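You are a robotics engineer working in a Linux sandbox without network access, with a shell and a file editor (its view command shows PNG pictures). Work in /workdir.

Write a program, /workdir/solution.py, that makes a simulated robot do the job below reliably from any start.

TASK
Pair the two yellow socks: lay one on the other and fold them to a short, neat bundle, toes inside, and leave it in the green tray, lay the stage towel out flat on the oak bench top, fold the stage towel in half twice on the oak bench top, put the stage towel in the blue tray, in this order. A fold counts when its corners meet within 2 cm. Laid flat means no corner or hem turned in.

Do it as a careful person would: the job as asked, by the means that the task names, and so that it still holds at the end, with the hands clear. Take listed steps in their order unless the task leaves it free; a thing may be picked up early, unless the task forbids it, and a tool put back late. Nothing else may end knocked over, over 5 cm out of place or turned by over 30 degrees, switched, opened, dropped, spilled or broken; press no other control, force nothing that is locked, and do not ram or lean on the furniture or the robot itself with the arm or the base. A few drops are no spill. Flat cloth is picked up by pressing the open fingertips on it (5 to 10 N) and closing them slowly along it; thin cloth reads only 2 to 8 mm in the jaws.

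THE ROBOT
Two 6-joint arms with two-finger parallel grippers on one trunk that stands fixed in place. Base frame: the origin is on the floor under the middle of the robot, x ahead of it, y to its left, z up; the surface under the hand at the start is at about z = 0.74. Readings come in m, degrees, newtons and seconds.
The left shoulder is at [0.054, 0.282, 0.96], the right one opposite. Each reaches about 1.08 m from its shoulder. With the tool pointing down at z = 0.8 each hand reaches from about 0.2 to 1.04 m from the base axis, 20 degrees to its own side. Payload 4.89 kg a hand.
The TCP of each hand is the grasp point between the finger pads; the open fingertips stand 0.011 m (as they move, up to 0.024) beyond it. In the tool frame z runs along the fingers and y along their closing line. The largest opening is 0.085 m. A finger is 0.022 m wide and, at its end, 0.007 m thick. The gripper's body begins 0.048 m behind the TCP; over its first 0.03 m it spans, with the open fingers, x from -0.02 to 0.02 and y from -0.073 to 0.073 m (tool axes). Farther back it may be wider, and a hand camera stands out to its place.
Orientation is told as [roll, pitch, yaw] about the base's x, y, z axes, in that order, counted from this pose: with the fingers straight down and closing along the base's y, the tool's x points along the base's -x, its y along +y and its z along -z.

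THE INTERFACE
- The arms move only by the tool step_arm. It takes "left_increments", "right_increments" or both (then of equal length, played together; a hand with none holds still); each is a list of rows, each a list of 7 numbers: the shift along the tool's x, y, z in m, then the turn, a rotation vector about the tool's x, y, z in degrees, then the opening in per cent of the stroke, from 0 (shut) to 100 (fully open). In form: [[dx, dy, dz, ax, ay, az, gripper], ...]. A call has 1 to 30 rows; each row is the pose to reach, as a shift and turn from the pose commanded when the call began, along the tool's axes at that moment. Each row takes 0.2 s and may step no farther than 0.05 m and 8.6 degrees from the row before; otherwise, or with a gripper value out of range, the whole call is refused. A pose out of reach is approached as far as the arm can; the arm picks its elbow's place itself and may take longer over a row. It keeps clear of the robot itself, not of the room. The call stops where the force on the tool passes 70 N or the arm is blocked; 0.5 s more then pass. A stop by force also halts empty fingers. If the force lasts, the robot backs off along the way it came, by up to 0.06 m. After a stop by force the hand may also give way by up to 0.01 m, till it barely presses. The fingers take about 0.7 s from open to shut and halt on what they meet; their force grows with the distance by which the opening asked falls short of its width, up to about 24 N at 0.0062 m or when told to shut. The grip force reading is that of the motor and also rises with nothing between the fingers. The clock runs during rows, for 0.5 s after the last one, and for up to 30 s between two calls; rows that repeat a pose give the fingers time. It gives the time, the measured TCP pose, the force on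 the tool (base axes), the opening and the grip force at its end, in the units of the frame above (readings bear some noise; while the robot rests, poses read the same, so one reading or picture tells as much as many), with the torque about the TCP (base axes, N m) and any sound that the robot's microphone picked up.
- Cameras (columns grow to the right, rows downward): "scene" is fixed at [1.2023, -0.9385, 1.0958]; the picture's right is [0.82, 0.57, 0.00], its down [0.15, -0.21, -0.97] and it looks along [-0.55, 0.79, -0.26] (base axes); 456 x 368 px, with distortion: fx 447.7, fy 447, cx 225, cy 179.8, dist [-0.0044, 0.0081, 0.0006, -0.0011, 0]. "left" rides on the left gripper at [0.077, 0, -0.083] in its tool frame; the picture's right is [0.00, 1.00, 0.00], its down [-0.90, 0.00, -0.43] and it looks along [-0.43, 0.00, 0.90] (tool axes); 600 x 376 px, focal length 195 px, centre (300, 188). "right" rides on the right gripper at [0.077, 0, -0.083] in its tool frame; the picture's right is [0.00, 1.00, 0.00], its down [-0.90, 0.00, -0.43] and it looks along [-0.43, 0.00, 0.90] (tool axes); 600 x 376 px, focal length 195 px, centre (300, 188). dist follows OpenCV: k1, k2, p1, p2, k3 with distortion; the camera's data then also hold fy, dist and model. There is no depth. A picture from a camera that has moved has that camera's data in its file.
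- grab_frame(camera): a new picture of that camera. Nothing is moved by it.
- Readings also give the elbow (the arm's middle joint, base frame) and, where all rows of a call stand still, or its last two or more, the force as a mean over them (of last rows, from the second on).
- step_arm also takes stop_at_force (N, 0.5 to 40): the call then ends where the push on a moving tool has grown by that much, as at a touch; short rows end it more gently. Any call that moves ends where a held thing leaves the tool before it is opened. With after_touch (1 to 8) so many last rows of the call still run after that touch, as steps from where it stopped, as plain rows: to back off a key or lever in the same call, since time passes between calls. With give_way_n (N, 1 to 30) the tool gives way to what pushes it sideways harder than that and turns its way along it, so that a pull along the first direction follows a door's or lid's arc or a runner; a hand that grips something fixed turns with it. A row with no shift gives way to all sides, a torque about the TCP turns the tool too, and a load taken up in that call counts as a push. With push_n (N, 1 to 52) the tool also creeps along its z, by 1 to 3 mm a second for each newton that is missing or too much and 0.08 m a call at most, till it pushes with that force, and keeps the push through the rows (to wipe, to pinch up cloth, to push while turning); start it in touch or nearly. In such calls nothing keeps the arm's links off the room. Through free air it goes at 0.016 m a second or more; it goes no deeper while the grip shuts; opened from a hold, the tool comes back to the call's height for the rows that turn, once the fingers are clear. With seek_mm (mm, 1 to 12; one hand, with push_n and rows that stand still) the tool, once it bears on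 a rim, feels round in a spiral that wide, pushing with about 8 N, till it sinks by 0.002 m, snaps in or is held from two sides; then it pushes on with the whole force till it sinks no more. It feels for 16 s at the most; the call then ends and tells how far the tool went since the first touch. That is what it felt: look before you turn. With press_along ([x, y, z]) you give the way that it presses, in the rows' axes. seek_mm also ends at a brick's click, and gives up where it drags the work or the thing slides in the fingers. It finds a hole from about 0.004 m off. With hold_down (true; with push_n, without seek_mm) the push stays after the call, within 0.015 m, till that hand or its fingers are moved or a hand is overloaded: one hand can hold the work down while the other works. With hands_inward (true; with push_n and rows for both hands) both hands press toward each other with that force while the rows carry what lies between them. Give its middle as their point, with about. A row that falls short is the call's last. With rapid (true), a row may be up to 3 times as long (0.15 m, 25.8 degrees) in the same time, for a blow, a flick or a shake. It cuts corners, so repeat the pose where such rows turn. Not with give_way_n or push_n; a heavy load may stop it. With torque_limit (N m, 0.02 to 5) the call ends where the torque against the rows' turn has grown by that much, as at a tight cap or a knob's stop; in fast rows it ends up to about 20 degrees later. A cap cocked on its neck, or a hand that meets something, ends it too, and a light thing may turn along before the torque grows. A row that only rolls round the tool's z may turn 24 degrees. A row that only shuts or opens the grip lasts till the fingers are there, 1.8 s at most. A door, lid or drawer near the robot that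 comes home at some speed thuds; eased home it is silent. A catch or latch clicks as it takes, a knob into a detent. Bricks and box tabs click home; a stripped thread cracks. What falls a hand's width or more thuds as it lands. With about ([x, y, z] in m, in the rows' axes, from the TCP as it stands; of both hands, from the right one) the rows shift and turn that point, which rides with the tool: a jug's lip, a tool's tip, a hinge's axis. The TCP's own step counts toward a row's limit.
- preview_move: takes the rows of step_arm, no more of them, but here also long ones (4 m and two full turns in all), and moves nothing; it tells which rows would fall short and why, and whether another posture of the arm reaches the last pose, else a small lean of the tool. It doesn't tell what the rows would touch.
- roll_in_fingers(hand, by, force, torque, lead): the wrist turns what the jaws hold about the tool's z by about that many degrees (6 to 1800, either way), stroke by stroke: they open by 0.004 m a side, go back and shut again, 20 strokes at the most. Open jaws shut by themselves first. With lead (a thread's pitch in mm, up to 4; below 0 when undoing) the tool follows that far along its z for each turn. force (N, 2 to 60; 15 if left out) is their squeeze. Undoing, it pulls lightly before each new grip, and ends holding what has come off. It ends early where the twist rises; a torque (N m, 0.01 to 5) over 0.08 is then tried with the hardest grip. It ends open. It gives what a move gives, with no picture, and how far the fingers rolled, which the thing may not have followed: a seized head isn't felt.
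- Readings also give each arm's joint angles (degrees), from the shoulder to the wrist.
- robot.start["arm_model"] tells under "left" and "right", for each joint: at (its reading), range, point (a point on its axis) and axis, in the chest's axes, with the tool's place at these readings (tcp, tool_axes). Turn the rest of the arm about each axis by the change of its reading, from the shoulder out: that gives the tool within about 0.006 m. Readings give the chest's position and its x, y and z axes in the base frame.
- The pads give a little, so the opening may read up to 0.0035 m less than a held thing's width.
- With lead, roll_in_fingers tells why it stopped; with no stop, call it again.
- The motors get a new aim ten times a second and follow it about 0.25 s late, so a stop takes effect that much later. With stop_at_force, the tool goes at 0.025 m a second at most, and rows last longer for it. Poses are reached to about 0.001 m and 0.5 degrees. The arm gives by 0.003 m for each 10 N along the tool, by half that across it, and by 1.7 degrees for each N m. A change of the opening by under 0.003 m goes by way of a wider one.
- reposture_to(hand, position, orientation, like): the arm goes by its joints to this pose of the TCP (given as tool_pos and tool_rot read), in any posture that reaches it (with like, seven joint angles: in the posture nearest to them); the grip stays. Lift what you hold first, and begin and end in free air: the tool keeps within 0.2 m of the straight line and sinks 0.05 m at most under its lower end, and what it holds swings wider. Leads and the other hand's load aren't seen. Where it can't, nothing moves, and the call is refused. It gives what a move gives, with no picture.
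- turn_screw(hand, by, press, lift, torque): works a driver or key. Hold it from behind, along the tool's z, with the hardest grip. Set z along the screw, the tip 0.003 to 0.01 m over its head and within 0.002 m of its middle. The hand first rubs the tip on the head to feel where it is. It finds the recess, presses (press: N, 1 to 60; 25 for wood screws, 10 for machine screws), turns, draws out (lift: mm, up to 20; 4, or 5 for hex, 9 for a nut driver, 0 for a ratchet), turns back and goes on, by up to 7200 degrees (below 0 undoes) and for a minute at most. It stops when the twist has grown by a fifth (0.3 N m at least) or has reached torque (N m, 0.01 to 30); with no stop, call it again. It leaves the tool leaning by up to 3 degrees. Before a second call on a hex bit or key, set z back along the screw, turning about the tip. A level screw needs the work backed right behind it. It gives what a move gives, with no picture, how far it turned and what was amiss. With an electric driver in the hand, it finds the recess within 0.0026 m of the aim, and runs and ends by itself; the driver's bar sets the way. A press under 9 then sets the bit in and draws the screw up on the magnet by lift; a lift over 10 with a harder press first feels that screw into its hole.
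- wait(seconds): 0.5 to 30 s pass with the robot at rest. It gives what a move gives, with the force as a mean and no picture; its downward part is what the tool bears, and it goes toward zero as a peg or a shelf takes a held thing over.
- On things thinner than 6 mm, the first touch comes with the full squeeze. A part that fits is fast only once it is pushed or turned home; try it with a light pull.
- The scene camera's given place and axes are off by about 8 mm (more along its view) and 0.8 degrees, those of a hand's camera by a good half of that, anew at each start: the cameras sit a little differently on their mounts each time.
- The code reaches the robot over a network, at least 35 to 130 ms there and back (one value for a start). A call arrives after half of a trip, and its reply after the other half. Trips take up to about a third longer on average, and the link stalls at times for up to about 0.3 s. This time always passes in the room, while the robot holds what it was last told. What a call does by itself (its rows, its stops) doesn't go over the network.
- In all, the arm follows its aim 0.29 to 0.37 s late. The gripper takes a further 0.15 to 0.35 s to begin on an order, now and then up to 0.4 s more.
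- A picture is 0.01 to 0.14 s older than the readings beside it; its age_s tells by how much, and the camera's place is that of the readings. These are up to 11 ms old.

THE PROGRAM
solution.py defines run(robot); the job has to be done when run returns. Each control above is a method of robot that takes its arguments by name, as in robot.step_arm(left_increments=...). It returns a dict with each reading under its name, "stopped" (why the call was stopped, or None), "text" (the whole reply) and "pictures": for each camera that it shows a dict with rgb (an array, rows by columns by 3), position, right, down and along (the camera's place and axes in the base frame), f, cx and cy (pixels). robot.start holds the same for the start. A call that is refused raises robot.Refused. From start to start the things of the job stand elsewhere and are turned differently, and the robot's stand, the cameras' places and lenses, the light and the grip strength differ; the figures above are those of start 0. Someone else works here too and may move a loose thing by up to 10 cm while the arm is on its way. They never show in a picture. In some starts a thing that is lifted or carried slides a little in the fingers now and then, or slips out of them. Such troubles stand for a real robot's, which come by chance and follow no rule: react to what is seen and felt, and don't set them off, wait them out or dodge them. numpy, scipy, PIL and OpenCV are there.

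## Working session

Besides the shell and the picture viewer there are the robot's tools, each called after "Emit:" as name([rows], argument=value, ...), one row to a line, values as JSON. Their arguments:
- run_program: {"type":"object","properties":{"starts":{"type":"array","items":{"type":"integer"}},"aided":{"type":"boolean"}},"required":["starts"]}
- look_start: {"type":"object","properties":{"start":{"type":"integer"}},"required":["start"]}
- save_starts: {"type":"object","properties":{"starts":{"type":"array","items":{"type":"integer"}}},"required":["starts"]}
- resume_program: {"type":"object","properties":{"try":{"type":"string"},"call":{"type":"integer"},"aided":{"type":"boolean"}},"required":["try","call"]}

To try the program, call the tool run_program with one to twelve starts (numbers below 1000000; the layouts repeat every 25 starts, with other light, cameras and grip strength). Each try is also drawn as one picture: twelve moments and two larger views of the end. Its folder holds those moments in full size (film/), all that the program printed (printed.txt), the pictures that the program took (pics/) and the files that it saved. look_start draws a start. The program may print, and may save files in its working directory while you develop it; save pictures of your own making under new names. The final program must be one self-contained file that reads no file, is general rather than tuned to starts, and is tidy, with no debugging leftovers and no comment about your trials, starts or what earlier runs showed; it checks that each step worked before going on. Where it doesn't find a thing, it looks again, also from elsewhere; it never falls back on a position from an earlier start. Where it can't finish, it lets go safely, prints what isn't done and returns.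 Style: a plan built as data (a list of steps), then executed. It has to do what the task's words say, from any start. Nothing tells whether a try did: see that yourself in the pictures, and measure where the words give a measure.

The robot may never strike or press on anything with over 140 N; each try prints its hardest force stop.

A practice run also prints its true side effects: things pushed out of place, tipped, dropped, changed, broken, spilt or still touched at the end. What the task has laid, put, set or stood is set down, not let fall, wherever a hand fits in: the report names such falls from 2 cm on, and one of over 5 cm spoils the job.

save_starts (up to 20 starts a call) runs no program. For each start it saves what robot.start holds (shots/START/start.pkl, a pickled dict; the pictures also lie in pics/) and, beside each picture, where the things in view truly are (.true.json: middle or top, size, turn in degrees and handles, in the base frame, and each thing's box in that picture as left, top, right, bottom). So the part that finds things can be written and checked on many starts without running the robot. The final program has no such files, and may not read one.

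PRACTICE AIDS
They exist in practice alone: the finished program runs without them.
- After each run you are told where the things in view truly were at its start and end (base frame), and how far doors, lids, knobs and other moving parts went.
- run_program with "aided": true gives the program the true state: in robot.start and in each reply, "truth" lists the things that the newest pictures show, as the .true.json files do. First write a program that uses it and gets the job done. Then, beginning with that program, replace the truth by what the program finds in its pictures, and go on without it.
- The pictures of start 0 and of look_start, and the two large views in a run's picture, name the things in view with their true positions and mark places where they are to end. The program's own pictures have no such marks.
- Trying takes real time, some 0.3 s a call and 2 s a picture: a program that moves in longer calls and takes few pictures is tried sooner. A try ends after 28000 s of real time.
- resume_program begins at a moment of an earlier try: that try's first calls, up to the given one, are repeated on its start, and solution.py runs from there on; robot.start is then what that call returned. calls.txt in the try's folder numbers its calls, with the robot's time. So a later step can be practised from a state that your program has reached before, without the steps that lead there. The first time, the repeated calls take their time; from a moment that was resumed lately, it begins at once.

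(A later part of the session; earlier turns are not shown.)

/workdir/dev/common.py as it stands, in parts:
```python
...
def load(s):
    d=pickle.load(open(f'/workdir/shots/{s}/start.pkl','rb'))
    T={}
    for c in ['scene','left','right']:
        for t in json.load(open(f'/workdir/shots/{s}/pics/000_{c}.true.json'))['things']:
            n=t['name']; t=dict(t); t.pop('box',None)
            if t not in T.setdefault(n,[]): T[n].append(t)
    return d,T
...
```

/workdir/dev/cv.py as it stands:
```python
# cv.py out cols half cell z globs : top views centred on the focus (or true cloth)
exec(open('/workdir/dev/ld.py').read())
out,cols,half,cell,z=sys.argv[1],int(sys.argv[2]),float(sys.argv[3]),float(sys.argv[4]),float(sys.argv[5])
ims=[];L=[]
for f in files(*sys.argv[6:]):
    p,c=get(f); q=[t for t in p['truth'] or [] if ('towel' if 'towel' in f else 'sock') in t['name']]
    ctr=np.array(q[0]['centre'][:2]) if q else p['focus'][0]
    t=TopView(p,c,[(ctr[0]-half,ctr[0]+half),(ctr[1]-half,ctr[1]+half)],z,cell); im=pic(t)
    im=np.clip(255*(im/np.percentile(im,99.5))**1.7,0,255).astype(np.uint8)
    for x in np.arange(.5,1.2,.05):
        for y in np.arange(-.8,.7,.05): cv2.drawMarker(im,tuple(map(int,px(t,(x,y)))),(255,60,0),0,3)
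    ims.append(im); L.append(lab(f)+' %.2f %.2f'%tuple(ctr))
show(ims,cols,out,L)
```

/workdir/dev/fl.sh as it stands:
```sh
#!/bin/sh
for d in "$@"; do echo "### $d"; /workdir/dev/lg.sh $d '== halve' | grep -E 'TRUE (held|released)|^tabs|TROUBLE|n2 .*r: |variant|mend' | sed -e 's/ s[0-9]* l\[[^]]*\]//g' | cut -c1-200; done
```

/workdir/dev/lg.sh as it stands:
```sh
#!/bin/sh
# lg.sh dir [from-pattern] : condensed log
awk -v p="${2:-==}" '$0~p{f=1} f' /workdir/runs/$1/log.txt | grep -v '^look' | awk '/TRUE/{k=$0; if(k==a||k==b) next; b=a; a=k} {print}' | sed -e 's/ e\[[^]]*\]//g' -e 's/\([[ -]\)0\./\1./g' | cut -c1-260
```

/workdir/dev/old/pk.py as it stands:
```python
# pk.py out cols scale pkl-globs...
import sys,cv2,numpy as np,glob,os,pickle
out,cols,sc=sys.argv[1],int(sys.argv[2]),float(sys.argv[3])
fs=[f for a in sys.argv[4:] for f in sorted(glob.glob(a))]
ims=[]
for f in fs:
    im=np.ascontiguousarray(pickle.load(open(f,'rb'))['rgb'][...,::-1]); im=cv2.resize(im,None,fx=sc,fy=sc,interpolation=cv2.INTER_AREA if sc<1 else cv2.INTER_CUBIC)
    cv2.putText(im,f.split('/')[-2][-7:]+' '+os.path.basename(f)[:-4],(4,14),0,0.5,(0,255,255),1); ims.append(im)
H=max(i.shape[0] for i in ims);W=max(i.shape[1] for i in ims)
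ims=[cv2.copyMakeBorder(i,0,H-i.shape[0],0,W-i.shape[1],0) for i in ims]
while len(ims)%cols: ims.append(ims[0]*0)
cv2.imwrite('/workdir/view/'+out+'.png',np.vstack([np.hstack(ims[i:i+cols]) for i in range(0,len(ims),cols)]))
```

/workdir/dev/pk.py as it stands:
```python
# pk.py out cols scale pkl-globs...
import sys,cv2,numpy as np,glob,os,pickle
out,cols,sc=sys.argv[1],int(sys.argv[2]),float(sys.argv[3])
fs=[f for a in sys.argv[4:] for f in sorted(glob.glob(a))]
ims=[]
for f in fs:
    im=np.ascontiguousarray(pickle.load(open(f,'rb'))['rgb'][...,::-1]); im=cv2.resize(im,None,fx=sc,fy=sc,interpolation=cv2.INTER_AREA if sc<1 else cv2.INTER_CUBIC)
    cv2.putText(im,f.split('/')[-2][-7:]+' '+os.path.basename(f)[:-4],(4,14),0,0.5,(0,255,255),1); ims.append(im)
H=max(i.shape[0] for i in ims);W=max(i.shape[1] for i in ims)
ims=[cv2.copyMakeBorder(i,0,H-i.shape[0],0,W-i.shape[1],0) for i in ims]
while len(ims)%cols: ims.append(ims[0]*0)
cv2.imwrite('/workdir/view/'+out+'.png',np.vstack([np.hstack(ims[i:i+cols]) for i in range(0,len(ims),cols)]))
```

View /workdir/runs/021_start25/film.png

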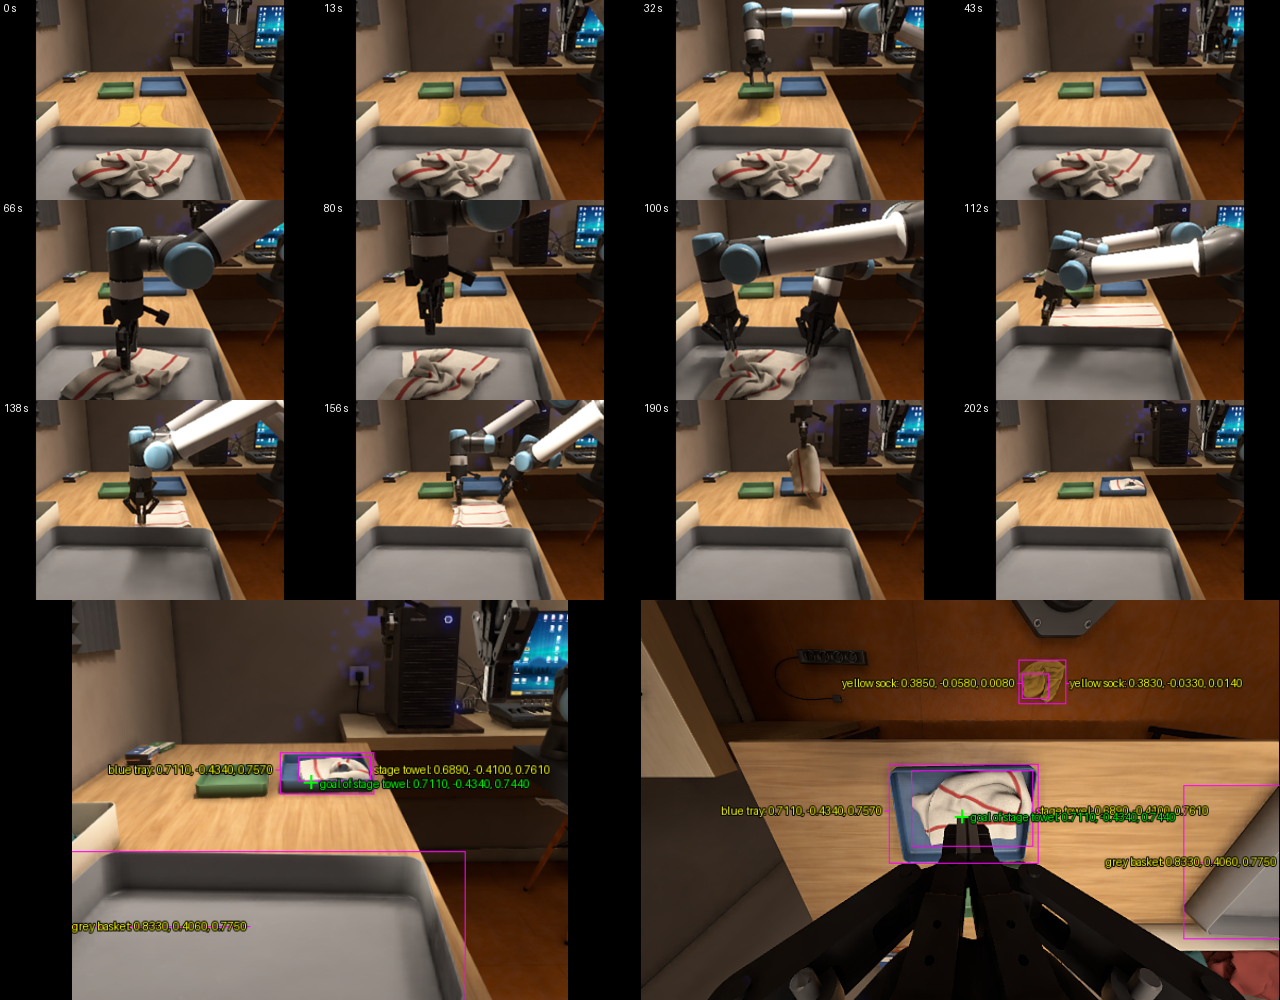

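```bash
cd /workdir; for s in 29 48 19 8 2 12; do echo "### $s"; dev/lg.sh 021_start$s '== stow_towel' | grep -E 'n11|n21|n22|n20|n17|n18|n16|TRUE' | tail -7; done; cd dev; python3 pk.py a 3 0.7 '../runs/021_start12/v029*' '../runs/021_start29/v028*' '../runs/021_start19/v029*' '../runs/021_start48/v028*' '../runs/021_start8/v029*' '../runs/021_start2/v028*'
```

```text
### 29
   TRUE  [.739, .039, .751] [[.63, -.035, .744], [.843, -.035, .754], [.845, .111, .757], [.629, .108, .745]] top .773 sides [.213, .146, .216, .143]
[158.0 +22] n11 {'push_n': 7.0}  r: [.81, .043, .745] s273 l[-14.0, 19.0] F[-2.9, -.2, 10.5] gap 9.4
   TRUE  [.73, .04, .77] [[.635, -.037, .744], [.816, -.012, .812], [.802, .106, .84], [.63, .107, .745]] top .853 sides [.183, .119, .172, .144]
[165.6 +28] n21   r: [.698, -.166, .988] s180 l[.0, .0] F[-.6, -.1, -.1] gap 8.0
   TRUE  [.685, -.159, .901] [[.663, -.255, .82], [.755, -.186, .988], [.752, -.131, 1.01], [.62, -.094, .833]] top 1.023 sides [.115, .055, .137, .167]
[169.7 +24] n17   r: [.698, -.494, .764] s180 l[.0, .0] F[.1, .1, .9] gap 8.0
   TRUE  [.685, -.42, .76] [[.608, -.504, .749], [.763, -.528, .759], [.769, -.323, .747], [.642, -.312, .765]] top .785 sides [.157, .205, .127, .195]
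### 48
   TRUE  [.727, -.036, .753] [[.617, -.099, .743], [.826, -.114, .764], [.833, .038, .756], [.626, .044, .769]] top .78 sides [.21, .152, .207, .143]
[166.1 +18] n11 {'push_n': 7.0}  r: [.798, -.039, .745] s267 l[-18.0, 6.0] F[-3.3, -.8, 10.6] gap 9.1
   TRUE  [.716, -.034, .769] [[.619, -.099, .743], [.802, -.092, .807], [.763, .033, .844], [.629, .044, .771]] top .844 sides [.183, .131, .134, .143]
[174.2 +25] n20   r: [.693, -.289, .988] s180 l[.0, .0] F[-.7, -.4, -1.4] gap 8.0
   TRUE  [.694, -.285, .904] [[.629, -.315, .998], [.733, -.332, .804], [.767, -.27, 1.01], [.643, -.235, .817]] top 1.016 sides [.105, .071, .129, .081]
[178.7 +23] n17   r: [.693, -.616, .764] s180 l[.0, .0] F[-.6, 1.1, 2.0] gap 8.0
   TRUE  [.694, -.548, .758] [[.62, -.645, .766], [.771, -.652, .754], [.773, -.443, .768], [.633, -.435, .751]] top .779 sides [.151, .209, .14, .21]
### 19
   TRUE  [.717, .084, .753] [[.609, .015, .744], [.823, .012, .752], [.818, .167, .751], [.61, .163, .763]] top .778 sides [.214, .155, .208, .148]
[186.1 +14] n11 {'push_n': 7.0}  r: [.79, .083, .745] s270 l[-18.0, 27.0] F[1.4, 3.7, 10.5] gap 10.6
   TRUE  [.708, .084, .767] [[.612, .014, .744], [.797, .041, .807], [.799, .151, .803], [.611, .163, .764]] top .834 sides [.187, .11, .188, .149]
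[194.0 +22] n21   r: [.689, -.154, .988] s180 l[.0, .0] F[.8, -.6, .1] gap 8.2
   TRUE  [.667, -.15, .901] [[.604, -.157, .89], [.775, -.161, .961], [.762, -.136, .97], [.597, -.099, .815]] top 1.02 sides [.171, .028, .169, .058]
[198.2 +22] n17   r: [.689, -.481, .764] s180 l[.0, .0] F[.2, -.5, 2.9] gap 8.2
   TRUE  [.671, -.405, .758] [[.609, -.501, .755], [.775, -.496, .751], [.751, -.292, .751], [.607, -.303, .76]] top .788 sides [.166, .205, .144, .198]
### 8
   TRUE  [.722, .136, .753] [[.614, .066, .743], [.827, .067, .751], [.827, .216, .75], [.615, .213, .76]] top .776 sides [.213, .149, .212, .147]
[176.7 +21] n11 {'push_n': 7.0}  r: [.794, .137, .745] s270 l[-13.0, 30.0] F[-.8, 1.0, 11.2] gap 17.3
   TRUE  [.713, .138, .77] [[.621, .063, .743], [.784, .084, .804], [.804, .202, .814], [.615, .213, .76]] top .84 sides [.164, .12, .189, .15]
[184.4 +28] n21   r: [.689, -.067, .988] s180 l[.0, .0] F[.5, .7, -1.3] gap 9.2
   TRUE  [.671, -.064, .906] [[.612, -.072, .903], [.734, -.103, .977], [.764, -.051, .982], [.613, -.006, .834]] top 1.021 sides [.126, .06, .158, .066]
[188.6 +22] n17   r: [.689, -.393, .764] s180 l[.0, .0] F[-.3, 1.7, 2.5] gap 9.2
   TRUE  [.672, -.323, .759] [[.633, -.431, .769], [.77, -.411, .747], [.735, -.203, .754], [.593, -.225, .766]] top .783 sides [.138, .211, .144, .21]
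### 2
   TRUE  [.721, -.025, .752] [[.606, -.085, .748], [.819, -.106, .746], [.829, .052, .743], [.632, .068, .763]] top .778 sides [.214, .158, .198, .155]
[167.3 +15] n11 {'push_n': 7.0}  r: [.792, -.033, .745] s263 l[-18.0, 4.0] F[-.6, -1.0, 10.3] gap 8.9
   TRUE  [.713, -.021, .767] [[.611, -.085, .748], [.797, -.083, .804], [.791, .048, .828], [.635, .069, .762]] top .839 sides [.186, .131, .157, .156]
   TRUE  [.69, -.244, .9] [[.625, -.282, .991], [.733, -.296, .807], [.771, -.221, .806], [.638, -.207, .808]] top 1.013 sides [.109, .084, .134, .076]
[179.2 +22] n17   r: [.696, -.57, .764] s182 l[.0, .0] F[.5, 1.5, 5.7] gap 7.7
   TRUE  [.696, -.495, .758] [[.629, -.598, .748], [.785, -.593, .747], [.772, -.386, .762], [.634, -.388, .756]] top .788 sides [.156, .207, .138, .21]
### 12
   TRUE  [.736, .007, .752] [[.622, -.061, .753], [.835, -.072, .756], [.849, .074, .75], [.631, .077, .743]] top .781 sides [.213, .147, .218, .138]
[176.5 +18] n11 {'push_n': 7.0}  r: [.81, .003, .745] s268 l[-13.0, 8.0] F[-1.7, 1.9, 9.5] gap 10.3
   TRUE  [.728, .007, .768] [[.628, -.061, .752], [.798, -.051, .823], [.819, .056, .816], [.635, .077, .743]] top .845 sides [.17, .109, .185, .138]
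[183.9 +26] n20   r: [.69, -.169, .988] s180 l[.0, .0] F[.4, .6, -.6] gap 8.9
   TRUE  [.683, -.173, .895] [[.646, -.26, .84], [.672, -.267, .84], [.779, -.159, .993], [.631, -.106, .823]] top 1.015 sides [.027, .152, .157, .155]
[188.0 +24] n17   r: [.69, -.494, .764] s180 l[.0, .0] F[1.0, .9, 2.5] gap 9.0
   TRUE  [.68, -.414, .76] [[.63, -.526, .756], [.771, -.521, .747], [.758, -.31, .754], [.63, -.315, .776]] top .794 sides [.141, .211, .128, .211]
```

View /workdir/view/a.png

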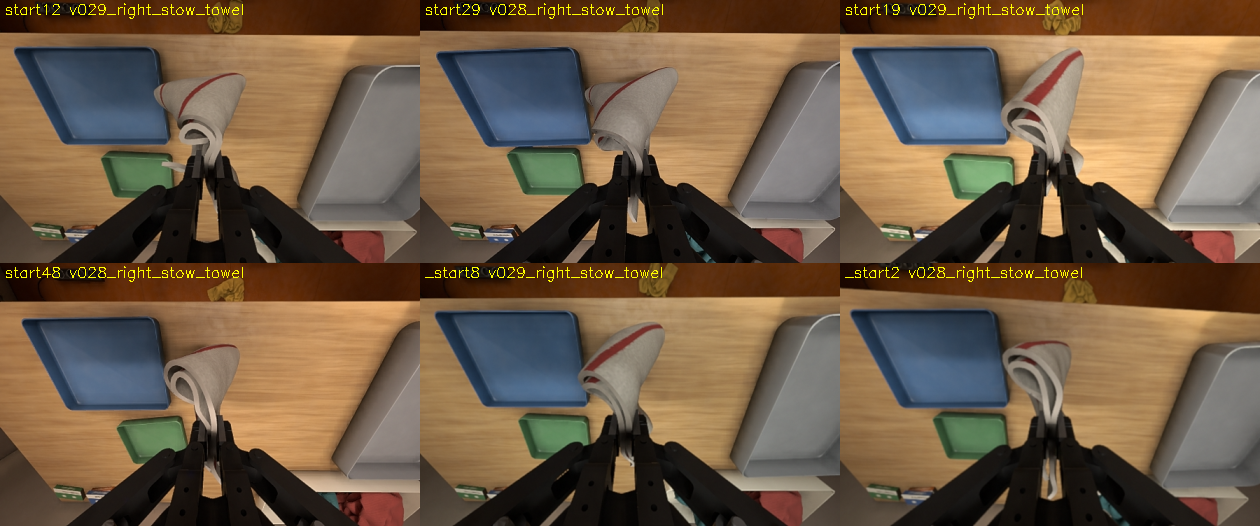

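```bash
cd /workdir; for s in 25 2 8; do echo "### $s"; dev/lg.sh 021_start$s '== halve' | awk '/== quarter/{exit} {print}' | sed -e 's/ s[0-9]* l/ l/g' | cut -c1-220; done; cd dev; python3 cv.py a 4 .19 .0012 .747 '021_start*:halve'
```

```text
### 25
== halve_towel
sheet [[.583, -.177], [1.018, -.178], [1.012, .116], [.581, .116]] sides [.435, .294, .431, .294] size [.442, .294] blunt .012 area .127
[123.1 +6] n16   l: [.587, .094, .85] l[6.0, .0] F[.1, .2, .3] gap 38.0 r: [.588, -.155, .85] l[6.0, .0] F[.3, -.4, -.3] gap 37.7
   TRUE  [.793, -.028, .743] [[.582, -.177, .743], [1.011, -.173, .753], [1.009, .12, .75], [.579, .119, .744]] top .753 sides [.429, .293, .43, .296]
corner left [.579, .12] off [-.002, .004]
corner right [.584, -.178] off [.001, -.001]
[124.8 +5] n4   l: [.584, .099, .745] l[6.0, .0] F[.3, .1, -.2] gap 38.0 r: [.589, -.156, .745] l[6.0, .0] F[.3, .7, -.1] gap 37.7
[127.7 +9] n11 {'push_n': 7.0}  l: [.598, .099, .745] l[6.0, .0] F[-2.3, -1.7, 6.8] gap 5.1 r: [.602, -.156, .745] l[6.0, .0] F[-2.0, 2.5, 7.7] gap 4.7
[129.3 +7] n2   l: [.598, .099, .757] l[6.0, .0] F[1.0, -3.7, -.5] gap 2.8 r: [.602, -.156, .757] l[6.0, .0] F[.7, 3.2, -.3] gap 4.7
[133.8 +18] n19   l: [.575, .084, .93] l[.0, .0] F[.1, -.1, -.2] gap 2.8 r: [.575, -.169, .93] l[.0, .0] F[-.2, 1.4, .1] gap 4.7
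   TRUE  [.651, -.041, .798] [[.575, -.191, .933], [.82, -.187, .754], [.823, .108, .749], [.574, .103, .924]] top .942 sides [.245, .295, .249, .294]
corner left [.823, .111] off [-.012, .004]
corner right [.826, -.186] off [-.009, .005]
[137.8 +16] n15   l: [.794, .093, .754] l[.0, -.0] F[.1, -2.8, 3.2] gap 2.8 r: [.801, -.161, .754] l[-.0, .0] F[.6, .7, 6.2] gap 4.7
   TRUE held [.73, -.038, .747] [[.625, -.188, .744], [.82, -.188, .75], [.823, .108, .748], [.624, .109, .743]] top .776 sides [.195, .296, .199, .297]
[139.7 +7] n3   l: [.794, .093, .755] l[.0, -.0] F[-.0, .1, .6] gap 10.2 r: [.801, -.161, .756] l[-.0, .0] F[-.2, -.0, .3] gap 11.7
[142.4 +8] n10   l: [.819, .093, .825] l[.0, -.0] F[.4, .3, -.1] gap 58.6 r: [.824, -.16, .826] l[-.0, .0] F[-.5, .0, -.7] gap 58.4
   TRUE released [.734, -.036, .747] [[.626, -.188, .745], [.845, -.171, .743], [.843, .11, .753], [.626, .111, .743]] top .765 sides [.22, .281, .217, .299]
   TRUE  [.734, -.036, .747] [[.626, -.188, .745], [.845, -.171, .743], [.843, .11, .753], [.626, .111, .743]] top .765 sides [.22, .281, .217, .299]
corner left [.848, .111] off [.025, -.0]
corner right [.842, -.172] off [.016, .014]
RESULT 1 {'left': [.028, .025, -.0], 'right': [.025, .016, .014]}
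[144.1 +4] n4   l: [.819, .213, .9] l[.0, -.0] F[-.2, 1.2, -.3] gap 58.6 r: [.824, -.28, .9] l[-.0, .0] F[-.2, -.9, .1] gap 58.4
[147.2 +4] n12   l: [.55, .403, 1.05] l[.0, .0] F[-.9, -.6, .5] gap .2 r: [.738, -.034, .98] l[.0, .0] F[.4, .4, -.2] gap .0
find towel [.715, -.034] .34 area .064 cut .0
sheet [[.623, -.191], [.842, -.182], [.839, .118], [.626, .115]] sides [.219, .3, .213, .306] size [.218, .31] blunt .017 area .064
VERDICT fold the towel in half good
### 2
== halve_towel
sheet [[.572, -.271], [1.011, -.278], [1.008, .02], [.583, .025]] sides [.44, .298, .425, .297] size [.444, .299] blunt .017 area .127
[104.2 +6] n16   l: [.587, .003, .85] l[6.0, -.0] F[-.9, -.7, -.8] gap 37.6 r: [.578, -.249, .85] l[6.0, -.0] F[.2, .5, -1.0] gap 38.3
   TRUE  [.786, -.124, .743] [[.57, -.27, .743], [1.004, -.273, .75], [1.002, .024, .744], [.578, .027, .743]] top .751 sides [.434, .297, .424, .297]
corner left [.579, .031] off [-.004, .006]
corner right [.572, -.271] off [.0, .0]
[106.1 +5] n4   l: [.584, .009, .745] l[6.0, -.0] F[-.8, .2, .4] gap 37.6 r: [.578, -.249, .745] l[6.0, -.0] F[-.2, -.7, .2] gap 38.3
[109.0 +10] n11 {'push_n': 7.0}  l: [.597, .009, .745] l[6.0, -.0] F[1.3, .6, 10.4] gap 3.3 r: [.591, -.25, .745] l[6.0, -.0] F[-1.8, .0, 6.6] gap 4.7
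[110.8 +6] n2   l: [.597, .009, .757] l[6.0, -.0] F[-.3, -.6, .6] gap 2.9 r: [.591, -.25, .757] l[6.0, -.0] F[.2, .8, -.2] gap 2.3
[115.3 +15] n19   l: [.575, .001, .93] l[.0, .0] F[.2, .6, .2] gap 2.9 r: [.575, -.255, .93] l[.0, .0] F[.0, .3, .0] gap 2.3
   TRUE  [.655, -.121, .792] [[.577, -.273, .927], [.84, -.262, .75], [.825, .035, .743], [.573, .022, .925]] top .944 sides [.263, .297, .252, .295]
corner left [.824, .034] off [-.011, .012]
corner right [.846, -.266] off [.011, .01]
[119.8 +20] n17   l: [.798, .013, .754] l[.0, -.0] F[.4, .1, .3] gap 2.9 r: [.839, -.24, .754] l[-.0, -.0] F[1.1, 1.2, .5] gap 2.3
   TRUE held [.734, -.118, .747] [[.64, -.273, .759], [.844, -.262, .746], [.818, .036, .743], [.618, .025, .757]] top .769 sides [.204, .299, .2, .299]
[125.9 +15] n3   l: [.798, .013, .754] l[.0, -.0] F[.0, -.2, -.1] gap 9.6 r: [.839, -.24, .754] l[-.0, -.0] F[-.2, -.2, .0] gap 9.2
[128.6 +6] n10   l: [.822, .015, .824] l[.0, -.0] F[.5, .6, -.3] gap 57.3 r: [.863, -.238, .824] l[-.0, -.0] F[.1, -.5, -.5] gap 57.3
   TRUE released [.734, -.118, .746] [[.64, -.273, .759], [.855, -.253, .75], [.826, .033, .761], [.617, .025, .757]] top .761 sides [.216, .287, .209, .299]
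   TRUE  [.734, -.118, .746] [[.64, -.273, .759], [.855, -.253, .75], [.826, .033, .761], [.617, .025, .757]] top .761 sides [.216, .287, .209, .299]
corner left [.824, .032] off [.0, -.002]
corner right [.854, -.252] off [.008, .014]
RESULT 1 {'left': [.027, -.0, -.002], 'right': [.005, .009, .013]}
[130.4 +4] n4   l: [.822, .135, .9] l[.0, -.0] F[-.8, -.6, -.3] gap 57.3 r: [.863, -.358, .9] l[-.0, -.0] F[.1, -1.3, -.4] gap 57.3
[133.8 +5] n13   l: [.55, .297, 1.05] l[.0, .0] F[.3, .3, .1] gap .0 r: [.748, -.112, .98] l[.0, .0] F[-.3, -.4, -.3] gap .3
find towel [.726, -.112] .34 area .066 cut .0
sheet [[.633, -.282], [.856, -.259], [.826, .036], [.612, .031]] sides [.224, .296, .214, .313] size [.225, .31] blunt .013 area .066
VERDICT fold the towel in half good
### 8
== halve_towel
sheet [[.599, -.132], [1.033, -.095], [1.003, .203], [.572, .164]] sides [.436, .299, .432, .298] size [.444, .302] blunt .013 area .129
[113.8 +9] n17   l: [.579, .143, .85] l[6.0, 1.0] F[-.2, -.3, -.1] gap 38.0 r: [.602, -.11, .85] l[6.0, 1.0] F[-.2, .6, -.7] gap 37.8
   TRUE  [.797, .03, .743] [[.598, -.136, .743], [1.027, -.096, .749], [1.0, .199, .749], [.571, .16, .743]] top .752 sides [.431, .296, .431, .297]
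corner left [.572, .163] off [.0, -.001]
corner right [.599, -.136] off [.0, -.003]
[115.4 +4] n4   l: [.579, .141, .745] l[6.0, 1.0] F[.5, -.2, -.2] gap 38.0 r: [.602, -.113, .745] l[6.0, 1.0] F[.6, .0, -.2] gap 37.8
[118.2 +9] n11 {'push_n': 7.0}  l: [.592, .143, .745] l[6.0, 1.0] F[-1.6, -.9, 7.4] gap 4.2 r: [.615, -.112, .745] l[6.0, 1.0] F[-1.5, .1, 7.7] gap 3.8
[119.9 +7] n2   l: [.592, .143, .757] l[6.0, 1.0] F[.3, -1.2, -.1] gap 3.4 r: [.615, -.112, .757] l[6.0, 1.0] F[-.3, .9, -.7] gap 3.3
[124.5 +17] n20   l: [.575, .167, .93] l[.0, .0] F[-.2, -.5, .2] gap 3.4 r: [.575, -.087, .93] l[.0, .0] F[.6, .0, -.6] gap 2.9
   TRUE  [.654, .045, .793] [[.575, -.107, .928], [.836, -.095, .749], [.824, .201, .748], [.572, .185, .926]] top .946 sides [.261, .296, .253, .292]
corner left [.826, .201] off [-.009, .012]
   TRUE  [.653, .045, .793] [[.575, -.107, .928], [.836, -.095, .749], [.824, .201, .748], [.572, .185, .926]] top .946 sides [.261, .296, .253, .292]
corner right [.839, -.09] off [.004, .019]
[128.7 +19] n17   l: [.802, .186, .754] l[-.0, -.0] F[.1, -.5, .8] gap 3.4 r: [.827, -.068, .754] l[.0, .0] F[-.1, .7, -.4] gap 2.9
   TRUE held [.73, .052, .747] [[.631, -.102, .758], [.838, -.095, .746], [.816, .204, .743], [.621, .196, .757]] top .769 sides [.207, .3, .195, .298]
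[134.7 +17] n3   l: [.802, .186, .754] l[-.0, -.0] F[.0, -.2, .1] gap 10.5 r: [.827, -.068, .754] l[.0, .0] F[-.0, -.0, .3] gap 9.8
[137.4 +7] n10   l: [.824, .187, .824] l[-.0, -.0] F[1.0, -.1, .0] gap 55.3 r: [.849, -.067, .824] l[.0, .0] F[.5, -.4, -.5] gap 55.3
   TRUE released [.731, .051, .746] [[.634, -.103, .759], [.838, -.095, .745], [.828, .204, .761], [.619, .195, .757]] top .761 sides [.204, .299, .209, .298]
   TRUE  [.731, .051, .746] [[.634, -.103, .759], [.838, -.095, .745], [.828, .204, .761], [.619, .195, .757]] top .761 sides [.204, .299, .209, .298]
corner left [.826, .203] off [.0, .002]
corner right [.837, -.092] off [-.002, -.002]
RESULT 1 {'left': [.025, .0, .002], 'right': [.012, -.002, -.002]}
[139.0 +3] n4   l: [.824, .307, .9] l[-.0, -.0] F[.5, 1.2, -.1] gap 55.3 r: [.849, -.187, .9] l[.0, .0] F[.0, .2, -.4] gap 55.3
[142.2 +3] n13   l: [.746, .06, .98] l[.0, .0] F[-.4, .5, .9] gap .0 r: [.55, -.377, 1.05] l[.0, .0] F[-.7, .3, .6] gap .3
find towel [.724, .06] .34 area .066 cut .0
sheet [[.629, -.11], [.851, -.09], [.83, .211], [.616, .2]] sides [.223, .301, .214, .31] size [.223, .311] blunt .012 area .066
VERDICT fold the towel in half good
```

View /workdir/view/a.png

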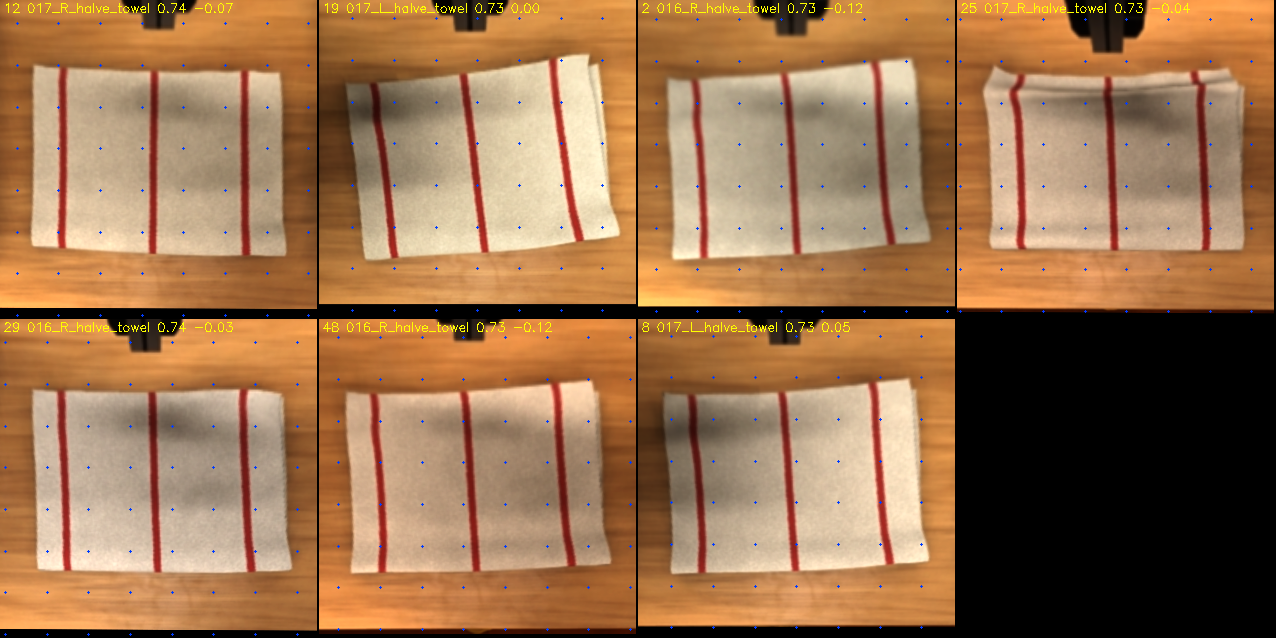

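```bash
cd /workdir/dev; ls ../runs/021_start25/*halve*; python3 - <<'E'
import pickle,cv2,numpy as np,glob
ims=[]
for r in ('25','8'):
  fs=sorted(glob.glob(f'/workdir/runs/021_start{r}/v*halve*.pkl'))[2:6]
  for f in fs:
    im=pickle.load(open(f,'rb'))['rgb'][...,::-1]
    im=cv2.resize(np.ascontiguousarray(im[60:300,150:450]),None,fx=1.3,fy=1.3,interpolation=cv2.INTER_CUBIC)
    cv2.putText(im,r+' '+f.split('/')[-1][:12],(4,14),0,.5,(0,255,255),1); ims.append(im)
cv2.imwrite('/workdir/view/a.png',np.vstack([np.hstack(ims[:4]),np.hstack(ims[4:])]))
E
```

```text
../runs/021_start25/v011_left_halve_towel.pkl
../runs/021_start25/v012_right_halve_towel.pkl
../runs/021_start25/v013_left_halve_towel.pkl
../runs/021_start25/v014_right_halve_towel.pkl
../runs/021_start25/v015_left_halve_towel.pkl
../runs/021_start25/v016_right_halve_towel.pkl
../runs/021_start25/v017_right_halve_towel.pkl
```

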